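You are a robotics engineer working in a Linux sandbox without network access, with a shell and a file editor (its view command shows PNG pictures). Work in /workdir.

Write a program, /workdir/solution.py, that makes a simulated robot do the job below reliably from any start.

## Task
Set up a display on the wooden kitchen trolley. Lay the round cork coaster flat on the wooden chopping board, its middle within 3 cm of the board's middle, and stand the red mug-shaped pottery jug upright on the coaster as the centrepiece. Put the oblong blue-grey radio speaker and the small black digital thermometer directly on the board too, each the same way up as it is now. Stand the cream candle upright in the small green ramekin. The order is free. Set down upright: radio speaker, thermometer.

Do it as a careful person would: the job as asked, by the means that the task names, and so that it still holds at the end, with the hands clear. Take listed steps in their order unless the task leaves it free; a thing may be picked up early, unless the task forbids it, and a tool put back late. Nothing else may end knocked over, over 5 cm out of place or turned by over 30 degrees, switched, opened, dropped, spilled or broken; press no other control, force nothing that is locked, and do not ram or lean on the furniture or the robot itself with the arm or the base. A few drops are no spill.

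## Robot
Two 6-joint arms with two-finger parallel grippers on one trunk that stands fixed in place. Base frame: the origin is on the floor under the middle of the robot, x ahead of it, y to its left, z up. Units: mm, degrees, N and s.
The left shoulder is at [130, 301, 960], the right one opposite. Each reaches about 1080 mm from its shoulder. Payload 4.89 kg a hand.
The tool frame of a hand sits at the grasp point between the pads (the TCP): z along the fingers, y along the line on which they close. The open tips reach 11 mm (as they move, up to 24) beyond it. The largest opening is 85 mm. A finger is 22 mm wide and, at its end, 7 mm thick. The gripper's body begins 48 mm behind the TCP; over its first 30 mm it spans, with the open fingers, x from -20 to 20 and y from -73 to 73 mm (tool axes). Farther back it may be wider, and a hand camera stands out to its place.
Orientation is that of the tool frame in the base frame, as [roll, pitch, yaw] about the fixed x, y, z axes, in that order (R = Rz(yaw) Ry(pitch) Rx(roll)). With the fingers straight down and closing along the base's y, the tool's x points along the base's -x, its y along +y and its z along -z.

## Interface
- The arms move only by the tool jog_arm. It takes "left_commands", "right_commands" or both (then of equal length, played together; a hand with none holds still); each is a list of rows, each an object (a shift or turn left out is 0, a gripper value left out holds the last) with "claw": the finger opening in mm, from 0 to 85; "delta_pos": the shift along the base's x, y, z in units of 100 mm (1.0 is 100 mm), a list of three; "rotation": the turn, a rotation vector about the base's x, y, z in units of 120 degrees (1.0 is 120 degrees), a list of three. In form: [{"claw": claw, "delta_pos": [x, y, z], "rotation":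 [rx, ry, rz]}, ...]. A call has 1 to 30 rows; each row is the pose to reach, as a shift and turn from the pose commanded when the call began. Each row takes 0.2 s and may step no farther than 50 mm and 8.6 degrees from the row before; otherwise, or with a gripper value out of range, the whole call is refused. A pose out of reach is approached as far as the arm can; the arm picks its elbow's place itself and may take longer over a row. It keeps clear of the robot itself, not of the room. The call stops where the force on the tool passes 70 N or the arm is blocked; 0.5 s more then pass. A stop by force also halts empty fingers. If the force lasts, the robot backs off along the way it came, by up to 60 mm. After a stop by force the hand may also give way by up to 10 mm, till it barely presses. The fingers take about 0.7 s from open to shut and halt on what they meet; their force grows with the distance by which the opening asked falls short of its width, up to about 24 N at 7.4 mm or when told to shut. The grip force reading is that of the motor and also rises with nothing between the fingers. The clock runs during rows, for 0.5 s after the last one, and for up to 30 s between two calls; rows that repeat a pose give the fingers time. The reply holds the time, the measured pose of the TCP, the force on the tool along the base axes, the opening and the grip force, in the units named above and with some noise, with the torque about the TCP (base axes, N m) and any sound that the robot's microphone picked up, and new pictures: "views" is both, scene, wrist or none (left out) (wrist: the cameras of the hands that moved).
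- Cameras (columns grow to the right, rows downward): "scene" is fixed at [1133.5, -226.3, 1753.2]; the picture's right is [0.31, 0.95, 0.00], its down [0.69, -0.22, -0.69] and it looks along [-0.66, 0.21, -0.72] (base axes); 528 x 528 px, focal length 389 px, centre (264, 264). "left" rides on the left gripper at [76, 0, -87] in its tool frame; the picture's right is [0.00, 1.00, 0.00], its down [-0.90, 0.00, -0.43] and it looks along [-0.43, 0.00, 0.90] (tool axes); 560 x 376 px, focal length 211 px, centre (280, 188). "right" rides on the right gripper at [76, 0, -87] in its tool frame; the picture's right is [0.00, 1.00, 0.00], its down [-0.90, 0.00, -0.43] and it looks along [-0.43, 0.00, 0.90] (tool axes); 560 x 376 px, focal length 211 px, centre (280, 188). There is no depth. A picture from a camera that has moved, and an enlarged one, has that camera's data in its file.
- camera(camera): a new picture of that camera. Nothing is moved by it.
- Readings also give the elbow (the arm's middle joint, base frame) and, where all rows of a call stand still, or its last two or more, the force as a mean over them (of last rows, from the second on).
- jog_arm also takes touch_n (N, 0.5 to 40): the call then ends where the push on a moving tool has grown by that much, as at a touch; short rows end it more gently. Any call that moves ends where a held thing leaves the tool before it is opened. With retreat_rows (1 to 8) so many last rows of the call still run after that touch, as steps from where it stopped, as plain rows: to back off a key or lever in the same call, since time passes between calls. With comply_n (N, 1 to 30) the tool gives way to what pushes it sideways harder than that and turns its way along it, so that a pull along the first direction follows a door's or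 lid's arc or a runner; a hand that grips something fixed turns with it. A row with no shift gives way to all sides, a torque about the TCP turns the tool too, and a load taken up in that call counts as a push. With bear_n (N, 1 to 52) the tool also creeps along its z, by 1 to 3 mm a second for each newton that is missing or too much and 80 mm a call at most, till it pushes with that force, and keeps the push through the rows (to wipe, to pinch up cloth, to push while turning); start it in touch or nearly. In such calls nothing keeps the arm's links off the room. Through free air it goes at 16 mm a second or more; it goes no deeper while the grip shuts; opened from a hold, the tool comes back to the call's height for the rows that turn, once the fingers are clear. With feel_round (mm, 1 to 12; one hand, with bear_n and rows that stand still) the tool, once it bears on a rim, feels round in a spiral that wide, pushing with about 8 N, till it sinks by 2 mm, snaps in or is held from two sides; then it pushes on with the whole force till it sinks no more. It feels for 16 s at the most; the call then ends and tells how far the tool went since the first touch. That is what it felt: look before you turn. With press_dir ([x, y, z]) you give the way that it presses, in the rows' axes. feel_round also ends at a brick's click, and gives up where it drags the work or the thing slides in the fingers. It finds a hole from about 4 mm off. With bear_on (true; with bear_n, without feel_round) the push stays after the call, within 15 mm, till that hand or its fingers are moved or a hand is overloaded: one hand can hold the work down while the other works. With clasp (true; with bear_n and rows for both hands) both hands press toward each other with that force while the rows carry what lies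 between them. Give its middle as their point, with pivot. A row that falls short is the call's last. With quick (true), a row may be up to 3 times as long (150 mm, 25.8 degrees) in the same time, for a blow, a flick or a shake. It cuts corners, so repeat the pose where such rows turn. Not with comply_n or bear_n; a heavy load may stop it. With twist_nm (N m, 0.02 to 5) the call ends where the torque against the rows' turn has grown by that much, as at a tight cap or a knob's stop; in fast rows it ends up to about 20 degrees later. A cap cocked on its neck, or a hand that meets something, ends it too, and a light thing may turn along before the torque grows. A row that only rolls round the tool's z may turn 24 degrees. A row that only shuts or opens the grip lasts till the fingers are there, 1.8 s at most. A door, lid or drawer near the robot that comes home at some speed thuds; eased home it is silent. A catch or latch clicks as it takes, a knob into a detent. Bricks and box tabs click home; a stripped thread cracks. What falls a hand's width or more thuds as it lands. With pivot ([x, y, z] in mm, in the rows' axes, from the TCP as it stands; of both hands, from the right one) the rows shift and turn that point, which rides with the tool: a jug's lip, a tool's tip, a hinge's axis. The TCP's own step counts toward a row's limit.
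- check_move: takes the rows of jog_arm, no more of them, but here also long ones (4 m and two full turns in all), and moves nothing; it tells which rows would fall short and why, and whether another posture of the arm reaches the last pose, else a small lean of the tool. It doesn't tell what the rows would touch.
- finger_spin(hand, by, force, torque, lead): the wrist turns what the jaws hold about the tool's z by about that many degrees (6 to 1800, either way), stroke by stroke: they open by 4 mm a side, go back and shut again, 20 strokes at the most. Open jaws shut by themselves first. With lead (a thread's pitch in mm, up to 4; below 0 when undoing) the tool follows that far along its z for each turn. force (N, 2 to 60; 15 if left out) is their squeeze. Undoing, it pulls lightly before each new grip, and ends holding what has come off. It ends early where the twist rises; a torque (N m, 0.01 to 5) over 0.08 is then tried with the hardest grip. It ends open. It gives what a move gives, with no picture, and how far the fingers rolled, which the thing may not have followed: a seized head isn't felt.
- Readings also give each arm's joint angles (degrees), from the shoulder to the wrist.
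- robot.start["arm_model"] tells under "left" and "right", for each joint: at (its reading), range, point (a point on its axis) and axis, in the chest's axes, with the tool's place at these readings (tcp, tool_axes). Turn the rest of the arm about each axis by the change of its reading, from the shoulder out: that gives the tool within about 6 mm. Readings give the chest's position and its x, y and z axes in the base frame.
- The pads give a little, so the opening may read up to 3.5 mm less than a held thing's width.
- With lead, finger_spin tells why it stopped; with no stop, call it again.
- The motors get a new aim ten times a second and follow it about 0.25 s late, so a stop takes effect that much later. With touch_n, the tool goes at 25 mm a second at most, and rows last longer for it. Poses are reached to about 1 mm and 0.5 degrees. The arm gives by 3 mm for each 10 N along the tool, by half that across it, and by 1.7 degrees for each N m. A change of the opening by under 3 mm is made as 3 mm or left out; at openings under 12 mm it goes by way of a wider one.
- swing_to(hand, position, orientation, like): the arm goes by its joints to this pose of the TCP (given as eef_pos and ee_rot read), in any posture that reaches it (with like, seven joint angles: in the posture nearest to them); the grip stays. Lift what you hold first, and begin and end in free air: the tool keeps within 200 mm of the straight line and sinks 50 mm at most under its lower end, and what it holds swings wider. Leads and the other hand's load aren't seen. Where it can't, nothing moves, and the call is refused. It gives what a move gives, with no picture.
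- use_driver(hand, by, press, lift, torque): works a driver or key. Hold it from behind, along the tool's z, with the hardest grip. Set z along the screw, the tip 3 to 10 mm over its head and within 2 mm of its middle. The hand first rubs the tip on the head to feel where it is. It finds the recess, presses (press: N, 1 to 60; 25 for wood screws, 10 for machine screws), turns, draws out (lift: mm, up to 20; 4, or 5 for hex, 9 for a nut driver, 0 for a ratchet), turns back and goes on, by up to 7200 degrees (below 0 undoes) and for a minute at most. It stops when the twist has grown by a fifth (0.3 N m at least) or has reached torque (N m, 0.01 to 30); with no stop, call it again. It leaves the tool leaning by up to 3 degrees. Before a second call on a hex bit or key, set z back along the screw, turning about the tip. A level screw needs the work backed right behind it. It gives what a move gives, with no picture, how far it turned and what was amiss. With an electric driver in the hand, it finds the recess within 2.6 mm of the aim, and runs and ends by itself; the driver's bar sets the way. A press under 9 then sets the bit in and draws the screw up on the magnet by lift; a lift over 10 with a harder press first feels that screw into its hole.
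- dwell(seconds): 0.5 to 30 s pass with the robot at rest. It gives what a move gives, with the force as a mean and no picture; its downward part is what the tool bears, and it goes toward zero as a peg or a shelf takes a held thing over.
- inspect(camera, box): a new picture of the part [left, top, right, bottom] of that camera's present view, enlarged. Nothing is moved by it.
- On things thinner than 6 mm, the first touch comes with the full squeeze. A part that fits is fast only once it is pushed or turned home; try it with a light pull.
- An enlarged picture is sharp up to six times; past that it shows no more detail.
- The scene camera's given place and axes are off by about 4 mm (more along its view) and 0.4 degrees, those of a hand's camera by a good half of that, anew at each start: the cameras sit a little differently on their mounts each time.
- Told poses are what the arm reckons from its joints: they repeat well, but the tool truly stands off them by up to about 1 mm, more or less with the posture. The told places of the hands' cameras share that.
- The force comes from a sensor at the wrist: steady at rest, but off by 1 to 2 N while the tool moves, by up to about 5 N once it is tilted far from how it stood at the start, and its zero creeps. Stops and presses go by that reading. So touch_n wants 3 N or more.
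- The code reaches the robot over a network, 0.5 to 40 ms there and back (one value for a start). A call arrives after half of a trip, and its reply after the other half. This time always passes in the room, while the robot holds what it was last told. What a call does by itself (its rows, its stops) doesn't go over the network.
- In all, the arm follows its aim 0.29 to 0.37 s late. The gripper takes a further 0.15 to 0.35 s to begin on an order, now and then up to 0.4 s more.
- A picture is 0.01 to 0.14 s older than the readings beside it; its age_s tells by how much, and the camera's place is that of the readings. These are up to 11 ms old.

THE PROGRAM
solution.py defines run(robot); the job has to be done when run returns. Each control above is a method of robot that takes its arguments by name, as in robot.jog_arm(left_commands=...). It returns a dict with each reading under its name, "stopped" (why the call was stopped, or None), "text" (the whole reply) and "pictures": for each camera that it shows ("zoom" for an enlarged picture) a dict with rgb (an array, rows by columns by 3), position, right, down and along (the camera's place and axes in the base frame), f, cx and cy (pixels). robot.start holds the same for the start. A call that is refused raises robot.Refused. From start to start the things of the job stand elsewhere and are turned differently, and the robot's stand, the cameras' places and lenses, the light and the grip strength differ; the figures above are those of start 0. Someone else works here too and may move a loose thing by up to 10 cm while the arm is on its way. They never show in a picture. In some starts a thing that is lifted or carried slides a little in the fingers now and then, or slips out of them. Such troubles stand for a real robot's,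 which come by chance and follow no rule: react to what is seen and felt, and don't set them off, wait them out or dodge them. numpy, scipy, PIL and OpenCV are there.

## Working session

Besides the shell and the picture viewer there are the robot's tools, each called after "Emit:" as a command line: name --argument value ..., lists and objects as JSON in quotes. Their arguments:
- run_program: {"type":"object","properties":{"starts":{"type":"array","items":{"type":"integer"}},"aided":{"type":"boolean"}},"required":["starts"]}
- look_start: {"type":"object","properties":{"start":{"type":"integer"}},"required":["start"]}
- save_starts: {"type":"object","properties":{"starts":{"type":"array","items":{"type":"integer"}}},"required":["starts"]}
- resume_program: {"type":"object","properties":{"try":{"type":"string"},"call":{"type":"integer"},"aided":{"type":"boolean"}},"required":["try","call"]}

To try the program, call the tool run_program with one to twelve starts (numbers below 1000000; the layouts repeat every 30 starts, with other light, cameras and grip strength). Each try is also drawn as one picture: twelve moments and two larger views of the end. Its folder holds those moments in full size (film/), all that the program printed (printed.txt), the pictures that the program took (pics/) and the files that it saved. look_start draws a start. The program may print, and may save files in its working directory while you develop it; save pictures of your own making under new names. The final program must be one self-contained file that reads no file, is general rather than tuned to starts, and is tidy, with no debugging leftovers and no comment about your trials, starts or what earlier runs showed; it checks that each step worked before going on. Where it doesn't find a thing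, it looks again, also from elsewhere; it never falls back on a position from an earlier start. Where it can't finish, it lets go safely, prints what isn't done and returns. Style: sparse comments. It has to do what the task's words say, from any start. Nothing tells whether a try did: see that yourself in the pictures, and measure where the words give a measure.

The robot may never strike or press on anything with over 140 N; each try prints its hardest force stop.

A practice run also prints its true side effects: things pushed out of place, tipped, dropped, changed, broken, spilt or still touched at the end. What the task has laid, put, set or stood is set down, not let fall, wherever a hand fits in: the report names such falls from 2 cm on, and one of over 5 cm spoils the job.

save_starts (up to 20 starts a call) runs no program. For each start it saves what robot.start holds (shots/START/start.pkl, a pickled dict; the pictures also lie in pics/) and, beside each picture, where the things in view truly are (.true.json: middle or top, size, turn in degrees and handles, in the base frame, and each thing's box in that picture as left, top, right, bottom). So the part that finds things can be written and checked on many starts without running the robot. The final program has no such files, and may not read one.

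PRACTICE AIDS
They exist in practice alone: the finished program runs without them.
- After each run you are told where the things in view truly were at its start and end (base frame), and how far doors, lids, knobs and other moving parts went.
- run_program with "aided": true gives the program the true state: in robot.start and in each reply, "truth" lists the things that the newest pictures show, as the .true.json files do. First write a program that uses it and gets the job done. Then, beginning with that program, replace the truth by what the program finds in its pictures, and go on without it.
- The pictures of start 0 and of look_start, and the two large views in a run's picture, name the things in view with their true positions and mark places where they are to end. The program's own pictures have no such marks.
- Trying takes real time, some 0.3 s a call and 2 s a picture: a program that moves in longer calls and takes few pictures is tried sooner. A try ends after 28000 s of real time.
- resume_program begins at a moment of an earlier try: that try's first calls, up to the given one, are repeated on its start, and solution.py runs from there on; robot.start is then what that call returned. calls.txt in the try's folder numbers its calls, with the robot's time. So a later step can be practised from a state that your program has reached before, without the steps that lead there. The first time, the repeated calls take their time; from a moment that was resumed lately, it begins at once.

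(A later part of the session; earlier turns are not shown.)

Emit:
run_program --starts '[25,26,27,28,29,30,35,36,69,40,41,42]' --aided true

```text
start 25: the program ran to its end; ended at 389 s after 238 calls; force stops 0; side effects: none; picture: runs/017_start25/film.png
truly, at the start (base frame, mm): cork coaster middle [815.0, 150.0, 902.0], turned 0.0 degrees; chopping board middle [559.0, 256.0, 909.0], turned -2.0 degrees; pottery jug middle [820.0, 321.0, 950.0], turned 90.0 degrees; radio speaker middle [403.0, 556.0, 931.0], turned 177.0 degrees; room thermometer middle [478.0, 483.0, 927.0], turned 3.0 degrees; candle middle [552.0, 475.0, 950.0], turned -90.0 degrees; ramekin middle [640.0, 490.0, 922.0], turned 0.0 degrees
truly, at the end (base frame, mm): cork coaster middle [560.0, 257.0, 920.0], turned 0.0 degrees; chopping board middle [559.0, 256.0, 909.0], turned -2.0 degrees; pottery jug middle [558.0, 280.0, 973.0], turned 91.0 degrees; radio speaker middle [423.0, 258.0, 949.0], turned -92.0 degrees; room thermometer middle [705.0, 179.0, 945.0], turned 88.0 degrees; candle middle [641.0, 490.0, 955.0], turned -90.0 degrees; ramekin middle [640.0, 490.0, 922.0], turned 0.0 degrees
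truly, parts that move: kitchen trolley drawer slides from 0 (shut) to 280 (open) mm: 0 at the start, 0 to 0 on the way, 0 at the end
The display is set up.

start 26: the program ran to its end; ended at 441 s after 273 calls; force stops 0; side effects: none; picture: runs/017_start26/film.png
truly, at the start (base frame, mm): cork coaster middle [765.0, 150.0, 902.0], turned 0.0 degrees; chopping board middle [509.0, 256.0, 909.0], turned -2.0 degrees; pottery jug middle [770.0, 321.0, 950.0], turned 90.0 degrees; radio speaker middle [420.0, 545.0, 931.0], turned 0.0 degrees; room thermometer middle [294.0, 455.0, 927.0], turned -45.0 degrees; candle middle [402.0, 465.0, 950.0], turned 68.0 degrees; ramekin middle [582.0, 532.0, 922.0], turned 17.0 degrees; cocoa sachet middle [685.0, 511.0, 971.0], turned -69.0 degrees; cocoa sachet middle [698.0, 540.0, 974.0], turned -159.0 degrees; cocoa sachet middle [714.0, 498.0, 974.0], turned 21.0 degrees; sachet tin middle [706.0, 519.0, 957.0], turned -2.0 degrees; cocoa sachet middle [727.0, 527.0, 971.0], turned 111.0 degrees; onion middle [713.0, 427.0, 932.0], turned 0.0 degrees; wooden spoon middle [864.0, 500.0, 1043.0], turned -180.0 degrees; wooden turner middle [885.0, 465.0, 1042.0], turned -126.0 degrees
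truly, at the end (base frame, mm): cork coaster middle [509.0, 255.0, 920.0], turned 1.0 degrees; chopping board middle [509.0, 256.0, 909.0], turned -2.0 degrees; pottery jug middle [506.0, 276.0, 973.0], turned 90.0 degrees; radio speaker middle [370.0, 261.0, 949.0], turned 88.0 degrees; room thermometer middle [655.0, 179.0, 945.0], turned -92.0 degrees; candle middle [578.0, 532.0, 955.0], turned 69.0 degrees; ramekin middle [582.0, 532.0, 922.0], turned 17.0 degrees; wooden turner middle [885.0, 465.0, 1042.0], turned -126.0 degrees; wooden spoon middle [864.0, 500.0, 1043.0], turned -180.0 degrees; wooden spoon middle [926.0, 464.0, 1043.0], turned -60.0 degrees; cocoa sachet middle [714.0, 498.0, 974.0], turned 21.0 degrees; cocoa sachet middle [685.0, 511.0, 971.0], turned -69.0 degrees; nylon spoon middle [885.0, 535.0, 1039.0], turned 120.0 degrees; onion middle [713.0, 427.0, 932.0], turned 0.0 degrees; cocoa sachet middle [727.0, 527.0, 971.0], turned 111.0 degrees; cocoa sachet middle [698.0, 540.0, 974.0], turned -159.0 degrees
truly, parts that move: kitchen trolley drawer slides from 0 (shut) to 280 (open) mm: 0 at the start, 0 to 0 on the way, 0 at the end
Looking again: the jug is not where it was expected.
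The display is set up.

start 27: the program ran to its end; ended at 449 s after 282 calls; force stops 0; side effects: none; picture: runs/017_start27/film.png
truly, at the start (base frame, mm): cork coaster middle [815.0, 100.0, 902.0], turned 0.0 degrees; chopping board middle [559.0, 206.0, 909.0], turned -2.0 degrees; pottery jug middle [820.0, 271.0, 950.0], turned 90.0 degrees; radio speaker middle [499.0, 486.0, 931.0], turned -1.0 degrees; room thermometer middle [392.0, 417.0, 927.0], turned -141.0 degrees; candle middle [478.0, 403.0, 950.0], turned -61.0 degrees; ramekin middle [640.0, 440.0, 922.0], turned 0.0 degrees; cocoa sachet middle [735.0, 461.0, 971.0], turned -69.0 degrees; cocoa sachet middle [748.0, 490.0, 974.0], turned -159.0 degrees; cocoa sachet middle [764.0, 448.0, 974.0], turned 21.0 degrees
truly, at the end (base frame, mm): cork coaster middle [560.0, 206.0, 920.0], turned 0.0 degrees; chopping board middle [559.0, 206.0, 909.0], turned -2.0 degrees; pottery jug middle [556.0, 225.0, 973.0], turned 93.0 degrees; radio speaker middle [420.0, 212.0, 949.0], turned 88.0 degrees; room thermometer middle [702.0, 130.0, 945.0], turned -92.0 degrees; candle middle [641.0, 441.0, 955.0], turned -58.0 degrees; ramekin middle [640.0, 440.0, 922.0], turned 0.0 degrees
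truly, parts that move: kitchen trolley drawer slides from 0 (shut) to 280 (open) mm: 0 at the start, 0 to 0 on the way, 0 at the end
Looking again: the thermometer slides too far in the fingers.
The display is set up.

start 28: the program ran to its end; ended at 396 s after 256 calls; force stops 0; side effects: none; picture: runs/017_start28/film.png
truly, at the start (base frame, mm): cork coaster middle [815.0, 150.0, 902.0], turned 0.0 degrees; chopping board middle [559.0, 256.0, 909.0], turned -2.0 degrees; pottery jug middle [820.0, 321.0, 950.0], turned 90.0 degrees; radio speaker middle [479.0, 545.0, 931.0], turned 1.0 degrees; room thermometer middle [531.0, 453.0, 927.0], turned 158.0 degrees; candle middle [452.0, 447.0, 950.0], turned -120.0 degrees; ramekin middle [640.0, 490.0, 922.0], turned 0.0 degrees; cocoa sachet middle [735.0, 511.0, 971.0], turned -69.0 degrees
truly, at the end (base frame, mm): cork coaster middle [560.0, 256.0, 920.0], turned 1.0 degrees; chopping board middle [559.0, 256.0, 909.0], turned -2.0 degrees; pottery jug middle [560.0, 278.0, 973.0], turned 90.0 degrees; radio speaker middle [423.0, 259.0, 949.0], turned 88.0 degrees; room thermometer middle [704.0, 182.0, 945.0], turned 88.0 degrees; candle middle [642.0, 492.0, 955.0], turned -121.0 degrees; ramekin middle [640.0, 490.0, 922.0], turned 0.0 degrees
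truly, parts that move: kitchen trolley drawer slides from 0 (shut) to 280 (open) mm: 0 at the start, 0 to 0 on the way, 0 at the end
The display is set up.

start 29: the program ran to its end; ended at 405 s after 254 calls; force stops 0; side effects: none; picture: runs/017_start29/film.png
truly, at the start (base frame, mm): cork coaster middle [815.0, 100.0, 902.0], turned 0.0 degrees; chopping board middle [559.0, 206.0, 909.0], turned -2.0 degrees; pottery jug middle [820.0, 271.0, 950.0], turned 90.0 degrees; radio speaker middle [470.0, 495.0, 931.0], turned 0.0 degrees; room thermometer middle [391.0, 418.0, 927.0], turned 8.0 degrees; candle middle [520.0, 400.0, 950.0], turned 0.0 degrees; ramekin middle [637.0, 458.0, 922.0], turned 109.0 degrees; cocoa sachet middle [735.0, 461.0, 971.0], turned -69.0 degrees; cocoa sachet middle [748.0, 490.0, 974.0], turned -159.0 degrees; cocoa sachet middle [764.0, 448.0, 974.0], turned 21.0 degrees
truly, at the end (base frame, mm): cork coaster middle [560.0, 207.0, 920.0], turned 1.0 degrees; chopping board middle [559.0, 206.0, 909.0], turned -2.0 degrees; pottery jug middle [560.0, 231.0, 973.0], turned 90.0 degrees; radio speaker middle [421.0, 213.0, 949.0], turned 88.0 degrees; room thermometer middle [706.0, 131.0, 945.0], turned 88.0 degrees; candle middle [639.0, 461.0, 955.0], turned 0.0 degrees; ramekin middle [637.0, 458.0, 922.0], turned 109.0 degrees
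truly, parts that move: kitchen trolley drawer slides from 0 (shut) to 280 (open) mm: 0 at the start, 0 to 0 on the way, 0 at the end
The display is set up.

start 30: the program ran to its end; ended at 482 s after 313 calls; force stops 0; side effects: none; picture: runs/017_start30/film.png
truly, at the start (base frame, mm): cork coaster middle [815.0, 100.0, 902.0], turned 0.0 degrees; chopping board middle [559.0, 206.0, 909.0], turned -2.0 degrees; pottery jug middle [820.0, 271.0, 950.0], turned 90.0 degrees; radio speaker middle [470.0, 495.0, 931.0], turned 0.0 degrees; room thermometer middle [351.0, 421.0, 927.0], turned 36.0 degrees; candle middle [498.0, 422.0, 950.0], turned -170.0 degrees; ramekin middle [619.0, 413.0, 922.0], turned 4.0 degrees; cocoa sachet middle [735.0, 461.0, 971.0], turned -69.0 degrees
truly, at the end (base frame, mm): cork coaster middle [562.0, 210.0, 920.0], turned 1.0 degrees; chopping board middle [559.0, 206.0, 909.0], turned -2.0 degrees; pottery jug middle [561.0, 232.0, 973.0], turned 90.0 degrees; radio speaker middle [418.0, 212.0, 949.0], turned 88.0 degrees; room thermometer middle [703.0, 132.0, 945.0], turned 88.0 degrees; candle middle [620.0, 414.0, 955.0], turned -173.0 degrees; ramekin middle [619.0, 413.0, 922.0], turned 4.0 degrees
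truly, parts that move: kitchen trolley drawer slides from 0 (shut) to 280 (open) mm: 0 at the start, 0 to 0 on the way, 0 at the end
Looking again: the candle does not come to rest where it should.
The display is set up.

start 35: the program ran to its end; ended at 406 s after 249 calls; force stops 0; side effects: none; picture: runs/017_start35/film.png
truly, at the start (base frame, mm): cork coaster middle [815.0, 100.0, 902.0], turned 0.0 degrees; chopping board middle [559.0, 206.0, 909.0], turned -2.0 degrees; pottery jug middle [820.0, 271.0, 950.0], turned 90.0 degrees; radio speaker middle [470.0, 495.0, 931.0], turned 0.0 degrees; room thermometer middle [406.0, 425.0, 927.0], turned 139.0 degrees; candle middle [551.0, 406.0, 950.0], turned -155.0 degrees; ramekin middle [640.0, 440.0, 922.0], turned 0.0 degrees; cocoa sachet middle [748.0, 490.0, 974.0], turned -159.0 degrees; cocoa sachet middle [735.0, 461.0, 971.0], turned -69.0 degrees; cocoa sachet middle [777.0, 477.0, 971.0], turned 111.0 degrees; cocoa sachet middle [764.0, 448.0, 974.0], turned 21.0 degrees; sachet tin middle [756.0, 469.0, 957.0], turned -2.0 degrees; kitchen trolley drawer middle [590.0, 209.0, 804.0], slid to 0.0 (shut 0.0, open 280.0); onion middle [763.0, 377.0, 932.0], turned 0.0 degrees; wooden spoon middle [914.0, 450.0, 1043.0], turned -180.0 degrees
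truly, at the end (base frame, mm): cork coaster middle [561.0, 207.0, 920.0], turned 1.0 degrees; chopping board middle [559.0, 206.0, 909.0], turned -2.0 degrees; pottery jug middle [560.0, 230.0, 973.0], turned 90.0 degrees; radio speaker middle [423.0, 208.0, 949.0], turned 88.0 degrees; room thermometer middle [707.0, 129.0, 945.0], turned 88.0 degrees; candle middle [641.0, 440.0, 955.0], turned -155.0 degrees; ramekin middle [640.0, 440.0, 922.0], turned 0.0 degrees
truly, parts that move: kitchen trolley drawer slides from 0 (shut) to 280 (open) mm: 0 at the start, 0 to 0 on the way, 0 at the end
The display is set up.

start 36: the program ran to its end; ended at 389 s after 250 calls; force stops 0; side effects: none; picture: runs/017_start36/film.png
truly, at the start (base frame, mm): cork coaster middle [815.0, 100.0, 902.0], turned 0.0 degrees; chopping board middle [559.0, 206.0, 909.0], turned -2.0 degrees; pottery jug middle [816.0, 248.0, 950.0], turned 93.0 degrees; radio speaker middle [470.0, 495.0, 931.0], turned 0.0 degrees; room thermometer middle [407.0, 392.0, 927.0], turned -105.0 degrees; candle middle [471.0, 394.0, 950.0], turned -91.0 degrees; ramekin middle [622.0, 436.0, 922.0], turned 85.0 degrees; cocoa sachet middle [735.0, 461.0, 971.0], turned -69.0 degrees; cocoa sachet middle [748.0, 490.0, 974.0], turned -159.0 degrees; cocoa sachet middle [764.0, 448.0, 974.0], turned 21.0 degrees; cocoa sachet middle [777.0, 477.0, 971.0], turned 111.0 degrees; sachet tin middle [756.0, 469.0, 957.0], turned -2.0 degrees; kitchen trolley drawer middle [590.0, 209.0, 804.0], slid to 0.0 (shut 0.0, open 280.0)
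truly, at the end (base frame, mm): cork coaster middle [559.0, 206.0, 920.0], turned 1.0 degrees; chopping board middle [559.0, 206.0, 909.0], turned -2.0 degrees; pottery jug middle [556.0, 226.0, 973.0], turned 93.0 degrees; radio speaker middle [420.0, 211.0, 949.0], turned 88.0 degrees; room thermometer middle [704.0, 130.0, 945.0], turned -92.0 degrees; candle middle [623.0, 436.0, 955.0], turned -91.0 degrees; ramekin middle [622.0, 436.0, 922.0], turned 85.0 degrees
truly, parts that move: kitchen trolley drawer slides from 0 (shut) to 280 (open) mm: 0 at the start, 0 to 0 on the way, 0 at the end
The display is set up.

start 69: the program ran to its end; ended at 421 s after 262 calls; force stops 0; side effects: none; picture: runs/017_start69/film.png
truly, at the start (base frame, mm): cork coaster middle [792.0, 106.0, 902.0], turned -104.0 degrees; chopping board middle [492.0, 156.0, 909.0], turned 175.0 degrees; pottery jug middle [820.0, 271.0, 950.0], turned 90.0 degrees; radio speaker middle [470.0, 495.0, 931.0], turned 0.0 degrees; room thermometer middle [341.0, 438.0, 927.0], turned -101.0 degrees; candle middle [463.0, 404.0, 950.0], turned 104.0 degrees; ramekin middle [618.0, 424.0, 922.0], turned 171.0 degrees; cocoa sachet middle [735.0, 461.0, 971.0], turned -69.0 degrees; cocoa sachet middle [748.0, 490.0, 974.0], turned -159.0 degrees; cocoa sachet middle [764.0, 448.0, 974.0], turned 21.0 degrees; sachet tin middle [756.0, 469.0, 957.0], turned -2.0 degrees; cocoa sachet middle [777.0, 477.0, 971.0], turned 111.0 degrees
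truly, at the end (base frame, mm): cork coaster middle [493.0, 156.0, 920.0], turned -103.0 degrees; chopping board middle [492.0, 156.0, 909.0], turned 175.0 degrees; pottery jug middle [493.0, 177.0, 973.0], turned 93.0 degrees; radio speaker middle [352.0, 169.0, 949.0], turned 85.0 degrees; room thermometer middle [632.0, 74.0, 945.0], turned -95.0 degrees; candle middle [620.0, 427.0, 955.0], turned 104.0 degrees; ramekin middle [618.0, 424.0, 922.0], turned 171.0 degrees; wooden turner middle [935.0, 415.0, 1042.0], turned -126.0 degrees; cocoa sachet middle [764.0, 448.0, 974.0], turned 21.0 degrees; cocoa sachet middle [735.0, 461.0, 971.0], turned -69.0 degrees; cocoa sachet middle [748.0, 490.0, 974.0], turned -159.0 degrees; cocoa sachet middle [777.0, 477.0, 971.0], turned 111.0 degrees; onion middle [764.0, 377.0, 932.0], turned 0.0 degrees; sachet tin middle [756.0, 469.0, 957.0], turned -2.0 degrees; white wine bottle middle [1012.0, 335.0, 1050.0], turned 25.0 degrees
truly, parts that move: kitchen trolley drawer slides from 0 (shut) to 280 (open) mm: 0 at the start, 0 to 0 on the way, 0 at the end
The display is set up.

start 40: the program ran to its end; ended at 426 s after 258 calls; force stops 0; side effects: none; picture: runs/017_start40/film.png
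truly, at the start (base frame, mm): cork coaster middle [815.0, 100.0, 902.0], turned 0.0 degrees; chopping board middle [559.0, 206.0, 909.0], turned -2.0 degrees; pottery jug middle [820.0, 271.0, 950.0], turned 90.0 degrees; radio speaker middle [470.0, 495.0, 931.0], turned 0.0 degrees; room thermometer middle [338.0, 459.0, 927.0], turned -119.0 degrees; candle middle [456.0, 401.0, 950.0], turned 32.0 degrees; ramekin middle [651.0, 413.0, 922.0], turned 89.0 degrees; cocoa sachet middle [748.0, 490.0, 974.0], turned -159.0 degrees; cocoa sachet middle [735.0, 461.0, 971.0], turned -69.0 degrees; cocoa sachet middle [777.0, 477.0, 971.0], turned 111.0 degrees; cocoa sachet middle [764.0, 448.0, 974.0], turned 21.0 degrees; sachet tin middle [756.0, 469.0, 957.0], turned -2.0 degrees; onion middle [763.0, 377.0, 932.0], turned 0.0 degrees; wooden spoon middle [914.0, 450.0, 1043.0], turned -180.0 degrees
truly, at the end (base frame, mm): cork coaster middle [560.0, 206.0, 920.0], turned 1.0 degrees; chopping board middle [559.0, 206.0, 909.0], turned -2.0 degrees; pottery jug middle [561.0, 228.0, 973.0], turned 90.0 degrees; radio speaker middle [422.0, 211.0, 949.0], turned 88.0 degrees; room thermometer middle [706.0, 130.0, 945.0], turned -92.0 degrees; candle middle [652.0, 416.0, 955.0], turned 32.0 degrees; ramekin middle [651.0, 413.0, 922.0], turned 89.0 degrees
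truly, parts that move: kitchen trolley drawer slides from 0 (shut) to 280 (open) mm: 0 at the start, 0 to 0 on the way, 0 at the end
The display is set up.

start 41: the program ran to its end; ended at 415 s after 272 calls; force stops 0; side effects: none; picture: runs/017_start41/film.png
truly, at the start (base frame, mm): cork coaster middle [815.0, 100.0, 902.0], turned 0.0 degrees; chopping board middle [559.0, 206.0, 909.0], turned -2.0 degrees; pottery jug middle [820.0, 271.0, 950.0], turned 90.0 degrees; radio speaker middle [470.0, 495.0, 931.0], turned 0.0 degrees; room thermometer middle [546.0, 418.0, 927.0], turned 117.0 degrees; candle middle [473.0, 418.0, 950.0], turned 146.0 degrees; ramekin middle [647.0, 463.0, 922.0], turned -81.0 degrees; cocoa sachet middle [735.0, 461.0, 971.0], turned -69.0 degrees; cocoa sachet middle [748.0, 490.0, 974.0], turned -159.0 degrees; cocoa sachet middle [764.0, 448.0, 974.0], turned 21.0 degrees; cocoa sachet middle [777.0, 477.0, 971.0], turned 111.0 degrees; sachet tin middle [756.0, 469.0, 957.0], turned -2.0 degrees
truly, at the end (base frame, mm): cork coaster middle [559.0, 207.0, 920.0], turned 0.0 degrees; chopping board middle [559.0, 206.0, 909.0], turned -2.0 degrees; pottery jug middle [559.0, 229.0, 973.0], turned 92.0 degrees; radio speaker middle [423.0, 209.0, 949.0], turned 88.0 degrees; room thermometer middle [706.0, 132.0, 945.0], turned 88.0 degrees; candle middle [648.0, 464.0, 955.0], turned 127.0 degrees; ramekin middle [647.0, 463.0, 922.0], turned -81.0 degrees
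truly, parts that move: kitchen trolley drawer slides from 0 (shut) to 280 (open) mm: 0 at the start, 0 to 0 on the way, 0 at the end
The display is set up.

start 42: the program ran to its end; ended at 396 s after 244 calls; force stops 0; side effects: none; picture: runs/017_start42/film.png
truly, at the start (base frame, mm): cork coaster middle [815.0, 100.0, 902.0], turned 0.0 degrees; chopping board middle [559.0, 206.0, 909.0], turned -2.0 degrees; pottery jug middle [820.0, 271.0, 950.0], turned 90.0 degrees; radio speaker middle [455.0, 494.0, 931.0], turned -174.0 degrees; room thermometer middle [416.0, 396.0, 927.0], turned 83.0 degrees; candle middle [543.0, 406.0, 950.0], turned -3.0 degrees; ramekin middle [640.0, 440.0, 922.0], turned 0.0 degrees; cocoa sachet middle [748.0, 490.0, 974.0], turned -159.0 degrees; cocoa sachet middle [735.0, 461.0, 971.0], turned -69.0 degrees; cocoa sachet middle [764.0, 448.0, 974.0], turned 21.0 degrees; cocoa sachet middle [777.0, 477.0, 971.0], turned 111.0 degrees; sachet tin middle [756.0, 469.0, 957.0], turned -2.0 degrees; onion middle [763.0, 377.0, 932.0], turned 0.0 degrees; wooden spoon middle [914.0, 450.0, 1043.0], turned -180.0 degrees; nylon spoon middle [935.0, 485.0, 1039.0], turned 120.0 degrees
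truly, at the end (base frame, mm): cork coaster middle [559.0, 206.0, 920.0], turned 1.0 degrees; chopping board middle [559.0, 206.0, 909.0], turned -2.0 degrees; pottery jug middle [558.0, 227.0, 973.0], turned 91.0 degrees; radio speaker middle [422.0, 211.0, 949.0], turned -92.0 degrees; room thermometer middle [703.0, 130.0, 945.0], turned 88.0 degrees; candle middle [641.0, 441.0, 955.0], turned -3.0 degrees; ramekin middle [640.0, 440.0, 922.0], turned 0.0 degrees
truly, parts that move: kitchen trolley drawer slides from 0 (shut) to 280 (open) mm: 0 at the start, 0 to 0 on the way, 0 at the end
The display is set up.
```

```bash
cd /workdir && python3 tools/sum.py 017
```

```text
== runs/017_start25 238  389.4 END cpu 41 low can0.51
    215  359.3   HAND jug fit 0.84 slide [0. 0. 0.] true [ 3.1 -0.2] err [-3.1  0.2] tilt 0
== runs/017_start26 273  440.5 END cpu 54 low can0.36
    198  331.8   HAND speaker fit 0.73 slide [ 0.   5.8 -1. ] true [-1.5 -0.5] err [1.4 6.3] tilt 2
    200  334.0   HAND speaker fit 0.71 slide [ 0.   6.  -1.8] true [-1.8 -0.1] err [1.6 6.1] tilt 2
    202  336.3   HAND speaker fit 0.69 slide [ 0.   5.8 -2.8] true [-2.1 -0.1] err [1.8 5.8] tilt 2
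    204  338.5   HAND speaker fit 0.66 slide [ 0.   7.5 -3.2] true [-2.2  0.6] err [1.8 6.8] tilt 2
    207  341.7   HAND speaker fit 0.67 slide [ 0.   7.5 -4.2] true [-2.  -0.1] err [1.4 7.5] tilt 1
    221  367.8   LOC1 False jug  [768.3 297.6 900. ] yaw 93 score 0.72 err [18.3 84.6] 3
    221  367.8 TROUBLE reach_for the jug is not where it was expected
== runs/017_start27 282  449.1 END cpu 51 low can0.42
     26   53.7   HAND candle fit 0.75 slide [0. 0. 0.] true [-3.1 -0.4] err [3.1 0.4] tilt 0
    117  224.5   HAND thermometer fit 0.90 slide [ 0.  27.5  0. ] true [-2.5 28.2] err [ 2.5 -0.7] tilt 3
    117  224.5 TROUBLE lift the thermometer slides too far in the fingers
    216  360.4   HAND speaker fit 0.73 slide [  1.   -1.5 -11. ] true [-1.  -0.1] err [ 2.3 -1.2] tilt 0
    217  362.2    TRUE speaker [436.0, 260.0, 964.0] yaw 73.0 tilt 10 foot [918.0, 1010.0]  (in speaker, from [434. 255. 966.])
    220  364.6   HAND speaker fit 0.70 slide [  0.2   0.2 -13.5] true [-1.8  2.8] err [ 2.1 -2.5] tilt 8
    225  369.3   HAND speaker fit 0.69 slide [  1.   14.2 -11.8] true [-3.6  5.3] err [1.7 8.9] tilt 0
== runs/017_start28 256  395.7 END cpu 44 low can0.50
    129  231.3   HAND thermometer fit 0.88 slide [-1.8  1.8  1.5] true [3.1 0. ] err [-4.6  1.8] tilt 0
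    175  292.9   HAND speaker fit 0.93 slide [0.  0.8 0. ] true [ 3.  -0.4] err [-3.   1.1] tilt 0
    189  308.0   HAND speaker fit 0.69 slide [ 0.8  5.8 -1.8] true [3.2 0.3] err [-2.6  5.5] tilt 0
    195  313.6   HAND speaker fit 0.63 slide [ 1.5  7.2 -1.8] true [ 3.3 -0.3] err [-2.   7.6] tilt 2
    197  315.8   HAND speaker fit 0.60 slide [ 0.8  6.5 -1. ] true [ 2.4 -0.2] err [-1.7  6.7] tilt 2
    199  317.9   HAND speaker fit 0.59 slide [ 1.5  6.5 -1.8] true [3.  0.3] err [-1.6  6.3] tilt 2
    201  320.0   HAND speaker fit 0.57 slide [ 2.5  8.2 -2.5] true [3.5 0.7] err [-1.3  7.6] tilt 2
    204  323.1   HAND speaker fit 0.56 slide [ 1.5  8.2 -3.2] true [2.9 1.6] err [-1.8  6.8] tilt 0
== runs/017_start29 254  405.0 END cpu 44 low can0.48
     26   54.8   HAND candle fit 0.81 slide [0.  0.  0.8] true [-3.3 -0.4] err [3.6 0.4] tilt 0
    121  230.3   HAND thermometer fit 0.90 slide [-0.8  7.5  0. ] true [-1.8  6.6] err [1.  0.9] tilt 1
== runs/017_start30 313  482.1 END cpu 53 low Hca0.48
     31   62.5   HAND candle fit 0.57 slide [0.  0.  1.5] true [-0.  16.4] err [  0.6 -16.4] tilt 0
     33   65.8   HAND candle fit 0.56 slide [ 0.8 -0.8  1.5] true [ 0.4 16.5] err [  0.9 -17.3] tilt 0
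     35   68.0   HAND candle fit 0.56 slide [0.8 0.  0.8] true [ 0.1 16.8] err [  0.9 -16.8] tilt 0
     37   70.4   HAND candle fit 0.57 slide [ 1.8 -0.8  0. ] true [ 0.6 16.6] err [  1.2 -17.4] tilt 0
     39   72.7   HAND candle fit 0.59 slide [0. 0. 1.] true [-0.1 16.3] err [  0.4 -16.3] tilt 0
     42   76.6   HAND candle fit 0.54 slide [ 0.8 -0.8  1.8] true [ 0.2 16.3] err [  1.2 -17.1] tilt 0
     44   78.2   HAND candle fit 0.50 slide [ 1.5 -0.8  0. ] true [ 0.  16.1] err [  1.5 -16.9] tilt 0
     47   81.3   HAND candle fit 0.56 slide [0.  0.  0.8] true [-0.3 16.4] err [  0.5 -16.4] tilt 0
     49   82.9   HAND candle fit 0.48 slide [-0.8  0.   2.5] true [ 0.2 16.2] err [ -0.1 -16.2] tilt 1
     52   85.9   HAND candle fit 0.55 slide [0.  0.  0.8] true [ 0.5 16.4] err [ -0.2 -16.4] tilt 0
     54   87.5   HAND candle fit 0.48 slide [-0.8  0.   1.8] true [-0.2 16.2] err [  0.1 -16.2] tilt 1
     54   87.5 TROUBLE set_down the candle does not come to rest where it should
    256  404.0   HAND speaker fit 0.67 slide [ 0.   6.8 -1.5] true [-0.6  0.8] err [0.5 6. ] tilt 0
    258  405.4   HAND speaker fit 0.68 slide [ 0.8  7.5 -2.2] true [-1.1  0.2] err [1.5 7.4] tilt 1
== runs/017_start35 249  405.6 END cpu 48 low the0.51
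== runs/017_start36 250  389.4 END cpu 42 low 
     26   53.5   HAND candle fit 0.72 slide [-0.8  0.   0. ] true [-3.   0.2] err [ 2.2 -0.2] tilt 0
    195  314.1   HAND speaker fit 0.62 slide [ 2.5  6.  -1.8] true [-0.5  0.2] err [2.8 5.9] tilt 1
    198  317.1   HAND speaker fit 0.58 slide [ 2.5  6.8 -2.5] true [0.1 0.7] err [2.1 6.2] tilt 0
== runs/017_start40 258  425.9 END cpu 49 low 
    201  344.4   HAND speaker fit 0.65 slide [0.8 6.5 0. ] true [ 2.1 -0.1] err [-1.4  6.6] tilt 0
== runs/017_start41 272  414.6 END cpu 45 low can0.50
    137  239.4   HAND thermometer fit 0.87 slide [-0.8 14.   0. ] true [ 0.6 13.3] err [-1.3  0.7] tilt 0
    181  300.2   HAND speaker fit 0.90 slide [0.  0.8 0.8] true [3.1 0. ] err [-3.1  0.7] tilt 0
    203  323.0   HAND speaker fit 0.70 slide [ 0.8  5.8 -1.8] true [3.2 0.4] err [-2.7  5.4] tilt 1
    205  325.1   HAND speaker fit 0.69 slide [ 1.5  6.8 -0.8] true [2.8 0.3] err [-1.3  6.5] tilt 1
    210  330.3   HAND speaker fit 0.68 slide [ 0.8  5.8 -0.8] true [ 2.4 -0.2] err [-1.7  5.9] tilt 0
    243  379.4   HAND jug fit 0.74 slide [-9. 16.  0.] true [-7.1 16.8] err [-1.9 -0.8] tilt 0
== runs/017_start42 244  396.1 END cpu 41 low 
    187  315.7   HAND speaker fit 0.72 slide [ 0.8  6.  -1. ] true [0.2 0. ] err [0.5 6. ] tilt 0
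    189  317.9   HAND speaker fit 0.69 slide [ 0.8  6.8 -0.8] true [-0.4  0. ] err [1.1 6.8] tilt 0
    192  321.1   HAND speaker fit 0.71 slide [0.8 6.8 0. ] true [-0.3  0.5] err [1.  6.2] tilt 0
== runs/017_start69 262  421.4 END cpu 47 low 
     28   57.1   HAND candle fit 0.79 slide [0.8 0.  0. ] true [-3.4 -0. ] err [4.2 0. ] tilt 0
    141  256.2   HAND thermometer fit 0.91 slide [1.5 2.5 0. ] true [-1.1  3. ] err [ 2.6 -0.5] tilt 0
    177  308.9   HAND speaker fit 0.78 slide [-2.5 25.8 -4. ] true [-4.2 23.8] err [-0.   1.7] tilt 0
```

```bash
cd /workdir; sed -n 1,200p runs/017_start30/log.txt | grep -n -A48 "> take candle" | head -75 | cut -c1-210; cat tools/t5.py; cat tools/off.py
```

```text
39: 13   23.2 > take candle
40- 13   23.2   grip candle Grip(turn=105, width=50, height=70, opening=72) goal [617.3 413.6 906. ] 0
41- 13   23.2 > reach_for candle 
42- 14   40.4   jog l 22   [506.1, 422.4, 1105.5] [-180.0, 0.1, 127.7] F [1.2, -0.1, 0.7] T [0.03, 0.18, 0.01] gap 85.1  
43- 15   42.2   jog l 6   [495.9, 421.5, 1074.9] [179.7, 0.1, 105.0] F [0.4, -0.1, -0.1] T [0.04, 0.06, 0.01] gap 85.1  
44- 16   44.0   jog l 3  claw=72.0 [495.9, 421.5, 1074.9] [179.7, 0.1, 105.0] F [0.6, -0.2, 0.0] T [0.05, 0.09, 0.0] gap 72.5  
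45- 17   44.0   picture v017
46- 17   44.0   LOC1 True candle  [496.8 421.8 900. ] yaw 0 score 0.80 err [-1.2 -0.2] 
47- 18   45.3   jog l 3   [496.8, 422.1, 1075.0] [-179.8, 0.2, 105.0] F [0.8, -0.1, 0.1] T [0.03, 0.12, 0.0] gap 72.5  
48- 19   47.8   jog l 4 {'touch_n': 4.0}  [496.7, 421.8, 1040.0] [179.9, -0.3, 105.0] F [0.7, 0.0, 0.1] T [0.01, 0.12, 0.02] gap 72.5  
49- 20   47.8   picture v020
50- 20   47.8   LOC1 True candle  [496.6 421.7 900. ] yaw 0 score 0.71 err [-1.4 -0.3] 
51- 21   49.0   jog l 3   [496.7, 421.9, 1040.1] [179.9, 0.2, 105.0] F [0.7, 0.0, 0.7] T [0.0, 0.11, 0.01] gap 72.5  
52- 22   52.9   jog l 6 {'touch_n': 4.0}  [496.8, 421.7, 969.8] [180.0, -0.3, 105.0] F [0.1, 0.2, 0.5] T [-0.02, 0.02, 0.01] gap 72.5  
53- 23   52.9   picture v023
54- 24   55.8   jog l 3  claw=0.0 [496.9, 421.8, 970.0] [-179.9, -0.3, 105.0] F [0.5, -0.4, 0.4] T [0.06, 0.06, 0.01] gap 49.6  
55- 25   55.8   picture v025
56- 25   55.8 > carry  20
57- 25   55.8 > lift 916.0 20
58- 26   57.9   jog l 4   [496.6, 421.6, 985.9] [180.0, -0.3, 105.0] F [0.2, -0.2, -1.3] T [0.03, 0.04, -0.01] gap 49.6  
59- 26   57.9    TRUE candle [497.0, 422.0, 966.0] yaw -171.0 tilt 1 foot [916.0, 1016.0]
60- 27   57.9   picture v027
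61- 27   57.9   HAND candle fit 0.81 slide [-0.8  0.   0. ] true [ 0.3 -0.1] err [-1.1  0.1] tilt 1
62- 28   59.6   jog l 3 {'touch_n': 6}  [488.2, 416.7, 985.8] [180.0, -0.3, 105.0] F [0.5, 0.2, -1.1] T [0.0, 0.09, 0.01] gap 49.6  
63- 28   59.6    TRUE candle [488.0, 417.0, 966.0] yaw -171.0 tilt 0 foot [916.0, 1016.0]
64- 29   59.6   picture v029
65- 29   59.6   HAND candle fit 0.83 slide [0. 0. 0.] true [ 0.4 -0.2] err [-0.4  0.2] tilt 0
66- 30   62.5   jog l 4 {'touch_n': 6}  [513.8, 416.2, 986.4] [-179.8, -0.3, 105.0] F [0.3, 0.0, -0.2] T [-0.03, 0.05, -0.01] gap 49.2  
67- 30   62.5    TRUE candle [513.0, 416.0, 950.0] yaw -172.0 tilt 0 foot [900.0, 1000.0]
68- 31   62.5   picture v031
69- 31   62.5   HAND candle fit 0.57 slide [0.  0.  1.5] true [-0.  16.4] err [  0.6 -16.4] tilt 0
70- 32   65.8   jog l 5 {'touch_n': 6}  [540.1, 415.6, 1029.5] [-179.8, -0.3, 105.0] F [0.4, 0.0, -1.5] T [0.01, 0.06, -0.01] gap 49.2  
71- 32   65.8    TRUE candle [540.0, 416.0, 993.0] yaw -172.0 tilt 0 foot [943.0, 1043.0]
72- 33   65.8   picture v033
73- 33   65.8   HAND candle fit 0.56 slide [ 0.8 -0.8  1.5] true [ 0.4 16.5] err [  0.9 -17.3] tilt 0
74- 34   68.0   jog l 4 {'touch_n': 6}  [565.5, 415.0, 1030.8] [-179.8, -0.3, 105.0] F [-0.4, 0.2, 0.1] T [-0.06, -0.01, 0.0] gap 49.2  
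75- 34   68.0    TRUE candle [565.0, 415.0, 994.0] yaw -172.0 tilt 0 foot [944.0, 1044.0]
76- 35   68.0   picture v035
77- 35   68.0   HAND candle fit 0.56 slide [0.8 0.  0.8] true [ 0.1 16.8] err [  0.9 -16.8] tilt 0
78- 36   70.4   jog l 4 {'touch_n': 6}  [591.4, 414.5, 1030.6] [-179.9, -0.2, 105.1] F [-1.5, 0.2, 3.1] T [0.03, 0.16, 0.04] gap 49.2  
79- 36   70.4    TRUE candle [591.0, 415.0, 994.0] yaw -172.0 tilt 0 foot [944.0, 1044.0]
80- 37   70.4   picture v037
81- 37   70.4   HAND candle fit 0.57 slide [ 1.8 -0.8  0. ] true [ 0.6 16.6] err [  1.2 -17.4] tilt 0
82- 38   72.7   jog l 4 {'touch_n': 6}  [617.9, 413.2, 1029.3] [179.9, 0.0, 105.0] F [0.1, -0.1, -1.2] T [0.01, 0.02, 0.0] gap 49.2  
83- 38   72.7    TRUE candle [618.0, 413.0, 993.0] yaw -172.0 tilt 0 foot [943.0, 1043.0]
84- 39   72.7   picture v039
85- 39   72.7   HAND candle fit 0.59 slide [0. 0. 1.] true [-0.1 16.3] err [  0.4 -16.3] tilt 0
86- 39   72.7   LOC1 True ramekin  [616.7 414.1 900. ] yaw 0 score 0.88 err [-2.3  1.1] 
87- 39   72.7 > set_down 
--
169: 76  117.0 > take candle
170- 76  117.0   grip candle Grip(turn=180, width=50, height=70, opening=72) goal [618.  413.5 906. ] -0
171- 76  117.0 > reach_for candle 
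172- 77  123.8   jog l 12   [513.4, 389.4, 1075.6] [179.7, 0.1, 179.8] F [0.5, -0.3, 0.3] T [0.05, 0.07, 0.0] gap 85.1  
173- 78  125.2   jog l 3  claw=72.0 [513.4, 389.4, 1075.6] [179.7, 0.1, 179.8] F [0.6, -0.1, 0.0] T [0.01, 0.08, 0.01] gap 72.5  
174- 79  125.2   picture v079
175- 79  125.2   LOC1 True candle  [512.7 389.1 900. ] yaw -0 score 0.76 err [-3.3 -0.9] 
176- 80  126.5   jog l 3   [512.4, 389.1, 1075.7] [-179.8, 0.3, 179.8] F [0.8, -0.1, 0.4] T [0.04, 0.11, 0.01] gap 72.5  
177- 81  128.9   jog l 4 {'touch_n': 4.0}  [512.6, 389.2, 1039.6] [179.9, -0.5, -179.7] F [0.0, 0.4, 0.4] T [-0.06, 0.01, 0.01] gap 72.5  
178- 82  128.9   picture v082
179- 82  128.9   LOC1 True candle  [512.8 389.1 900. ] yaw -0 score 0.55 err [-3.2 -0.9] 
180- 83  130.2   jog l 3   [513.5, 389.6, 1039.7] [-179.8, 0.1, 179.8] F [0.6, 0.0, 0.2] T [0.01, 0.1, 0.02] gap 72.5  
181- 84  134.0   jog l 6 {'touch_n': 4.0}  [512.7, 389.2, 970.3] [179.8, -0.1, -179.7] F [1.0, 0.2, 0.0] T [-0.02, 0.16, 0.02] gap 72.5  
182- 85  134.0   picture v085
183- 86  135.9   jog l 3  claw=0.0 [512.3, 389.1, 970.3] [179.8, -0.1, -179.7] F [0.6, 0.5, 0.1] T [-0.06, 0.09, 0.01] gap 49.6  
184- 87  135.9   picture v087
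185- 87  135.9 > carry  20
186- 87  135.9 > lift 916.0 20
187- 88  137.9   jog l 4   [512.6, 389.2, 985.6] [179.8, -0.1, -179.7] F [0.3, 0.3, -2.2] T [-0.04, 0.04, -0.01] gap 49.6  
188- 88  137.9    TRUE candle [515.0, 389.0, 965.0] yaw -172.0 tilt 0 foot [915.0, 1015.0]
189- 89  137.9   picture v089
190- 89  137.9   HAND candle fit 0.83 slide [0.8 0.  0. ] true [-1.9  0.3] err [ 2.7 -0.3] tilt 0
191- 90  141.3   jog l 5 {'touch_n': 6}  [538.9, 394.8, 1031.0] [179.8, -0.1, -179.7] F [-0.3, 0.3, -1.5] T [-0.05, -0.04, -0.02] gap 49.6  
192- 90  141.3    TRUE candle [542.0, 394.0, 1010.0] yaw -172.0 tilt 0 foot [960.0, 1061.0]
193- 91  141.3   picture v091
exec(open('/workdir/tools/off.py').read())
import re
def slid(points, slides):
    """Points of the tool frame after slides along its x and z and swings about its y."""
    s=np.atleast_2d(slides)[:,None]; c,n=np.cos(np.radians(s[...,2])),np.sin(np.radians(s[...,2]))
    x,z=points[:,0]+s[...,0],points[:,2]+s[...,1]
    return np.stack([c*x+n*z,0*x+points[:,1],c*z-n*x],-1)
def ridges(view):
    image=np.log(view.rgb+0.15); image=cv2.GaussianBlur(image-LUM*image.mean(2,keepdims=True),(0,0),BL)
    gx,gy=(cv2.Sobel(image,cv2.CV_32F,*d,scale=0.125) for d in ((1,0),(0,1)))
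    field=(gx*gx-gy*gy).sum(2)+2j*(gx*gy).sum(2)
    power=np.abs(field).astype(np.float32)
    field/=np.maximum(power,0)*0+cv2.dilate(power,np.ones((NM,NM)))+EPS**2
    return np.array([ramp((field*np.exp(-2j*np.pi*k/12)).real,LO,HI)*view.clear for k in range(12)],np.float32)
def lookup(maps,bins,pixels):
    u=np.clip(np.round(pixels).astype(int),0,[maps.shape[2]-1,maps.shape[1]-1])
    return maps[bins,u[...,1],u[...,0]]
class Imprint:
    def __init__(self,view,thing):
        curves=[thing.points()]
        if thing.shape.kind=='disc': curves.append(thing.world(ring(thing.shape.size[0]/2,thing.shape.size[2])))
        points,normals=(np.vstack(a) for a in zip(*(trace(view,c) for c in curves)))
        self.bins=np.round(np.arctan2(normals[:,1],normals[:,0])/np.pi*12).astype(int)%12
        offsets=np.arange(-REACH,REACH+.1,0.2)[:,None]
        line=points+offsets[...,None]*(normals@view.axes[:,:2].T)
        maps=np.array([cv2.GaussianBlur(m,(0,0),0.8) for m in ridges(view)])
        strength=lookup(maps,self.bins,view.project(line))*np.exp(-0.5*(offsets/REACH)**2)
        self.points=(line[strength.argmax(0),np.arange(len(points))]-view.tcp)@view.tool
        self.weights=strength.max(0)*(W0+normals[:,1]**2); k=self.weights>0.05
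        self.points,self.bins,self.weights=self.points[k],self.bins[k],self.weights[k]
        self.weights/=self.weights.sum()
    def track(self,view,last):
        maps=ridges(view)
        def rate(slides,spread):
            M=np.array([cv2.GaussianBlur(cv2.dilate(m,np.ones((spread,spread))),(0,0),0.5+spread/4) for m in maps])
            fits=lookup(M,self.bins,view.project(view.tcp+slid(self.points,slides)@view.tool.T))@self.weights
            return fits,np.argsort(np.abs(slides-last)@PRIOR-fits)
        slides=last+box_points((-20,-5,-45),(20,45,45),2.5); fits,order=rate(slides,5)
        slides=(np.vstack([last,slides[order[:K]]])[:,None]+box_points((-1.5,)*3,(1.5,)*3,0.75)).reshape(-1,3); fits,order=rate(slides,FS)
        return slides[order[0]],fits[order[0]],fits[62]
LUM=0.8;BL=0.8;NM=5;LO=.2;HI=.7;REACH=4;W0=.3;K=40;FS=2;V=0
EPS=0.005; PRIOR=np.array([0.005,0.002,0.0025])
exec(' '.join(sys.argv[2:]))
E={}
def centre(name,tr,v):
    return (np.array(tr[name]['centre'],float)-v.tcp)@v.tool
for d in sorted(glob.glob('/workdir/runs/014_start'+sys.argv[1])):
    L=open(d+'/log.txt').read().split('\n'); ref=None; name=None
    for l in L:
        w=l.split()
        if 'REF' in l: name=w[-1]; ref=None
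        if 'skip' in l or 'choose_grip' in l or '  grip' in l: name=None
        if 'CASE' in l: sw=-float(w[-1])
        if 'picture v' in l and name:
            (v,),S,tr=load(d,int(w[-1][1:]))
            if ref is None:
                t=S[name]; a=v.tool[:,1]; t=replace(t,foot=t.foot-a*(a@(t.foot-v.tcp)))
                ref=Imprint(v,t); c0=centre(name,tr,v); V and print(d[-6:],name,len(ref.points),'ref',ref.track(v,np.zeros(3))); continue
            t0=time.time(); s,f,f0=ref.track(v,np.zeros(3)); c=centre(name,tr,v)
            e=slid(c0[None],s)[0,0]-c
            bad=np.linalg.norm(e[[0,2]])>4 or abs(s[2]-sw)>6
            E.setdefault(name,[]).append((np.linalg.norm(e[[0,2]]),abs(s[2]-sw)))
            if V or np.linalg.norm(e[[0,2]])>6 or abs(s[2]-sw)>8: print(d[-1],name[:4],'   %s true %-16s sw %4.0f | est %-22s fit %.2f/%.2f err %s %s'%(w[-1],np.round((c-c0)[[0,2]]),sw,s.round(1),f,f0,e[[0,2]].round(),'BAD'*int(bad)))

for k,v in E.items(): v=np.array(v); print(k,len(v),'med',np.median(v,0),'90%',np.percentile(v,90,axis=0))
import glob,pickle,sys,time
exec(''.join(open(f).read() for f in sorted(glob.glob('/workdir/src/*.py'))))
np.set_printoptions(precision=2,suppress=True,linewidth=170)
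def load(d,*ns):
    V=[];mount=None
    for n in ns:
        p=pickle.load(open('%s/v%03d.pkl'%(d,n),'rb')); pic=p['pic']; pic['rgb']=cv2.imread('%s/v%03d.png'%(d,n))[:,:,::-1].copy()
        if mount is None: mount=p['mount']
        mount[:]=p['mount']
        V.append(View(pic,p['tcp'],p['tool'],p['gap'],mount)); V[-1].tcp=p['tcp']; V[-1].tool=p['tool']
    S=Scene()
    for k,(kind,size,r,foot,yaw,*l) in p['things'].items(): S.things[k]=Thing(k,Shape(kind,size,r),foot,yaw,0.8,*l)
    return V,S,p['truth']
def draw(view,things,col=(255,0,0)):
    im=(np.clip(view.rgb,0,1)*255).astype(np.uint8)[:,:,::-1].copy()
    for t in things:
        h=cv2.convexHull((view.project(t.points())*8).astype(np.int32)); cv2.polylines(im,[h],True,col,1,cv2.LINE_AA,3)
    return im
```

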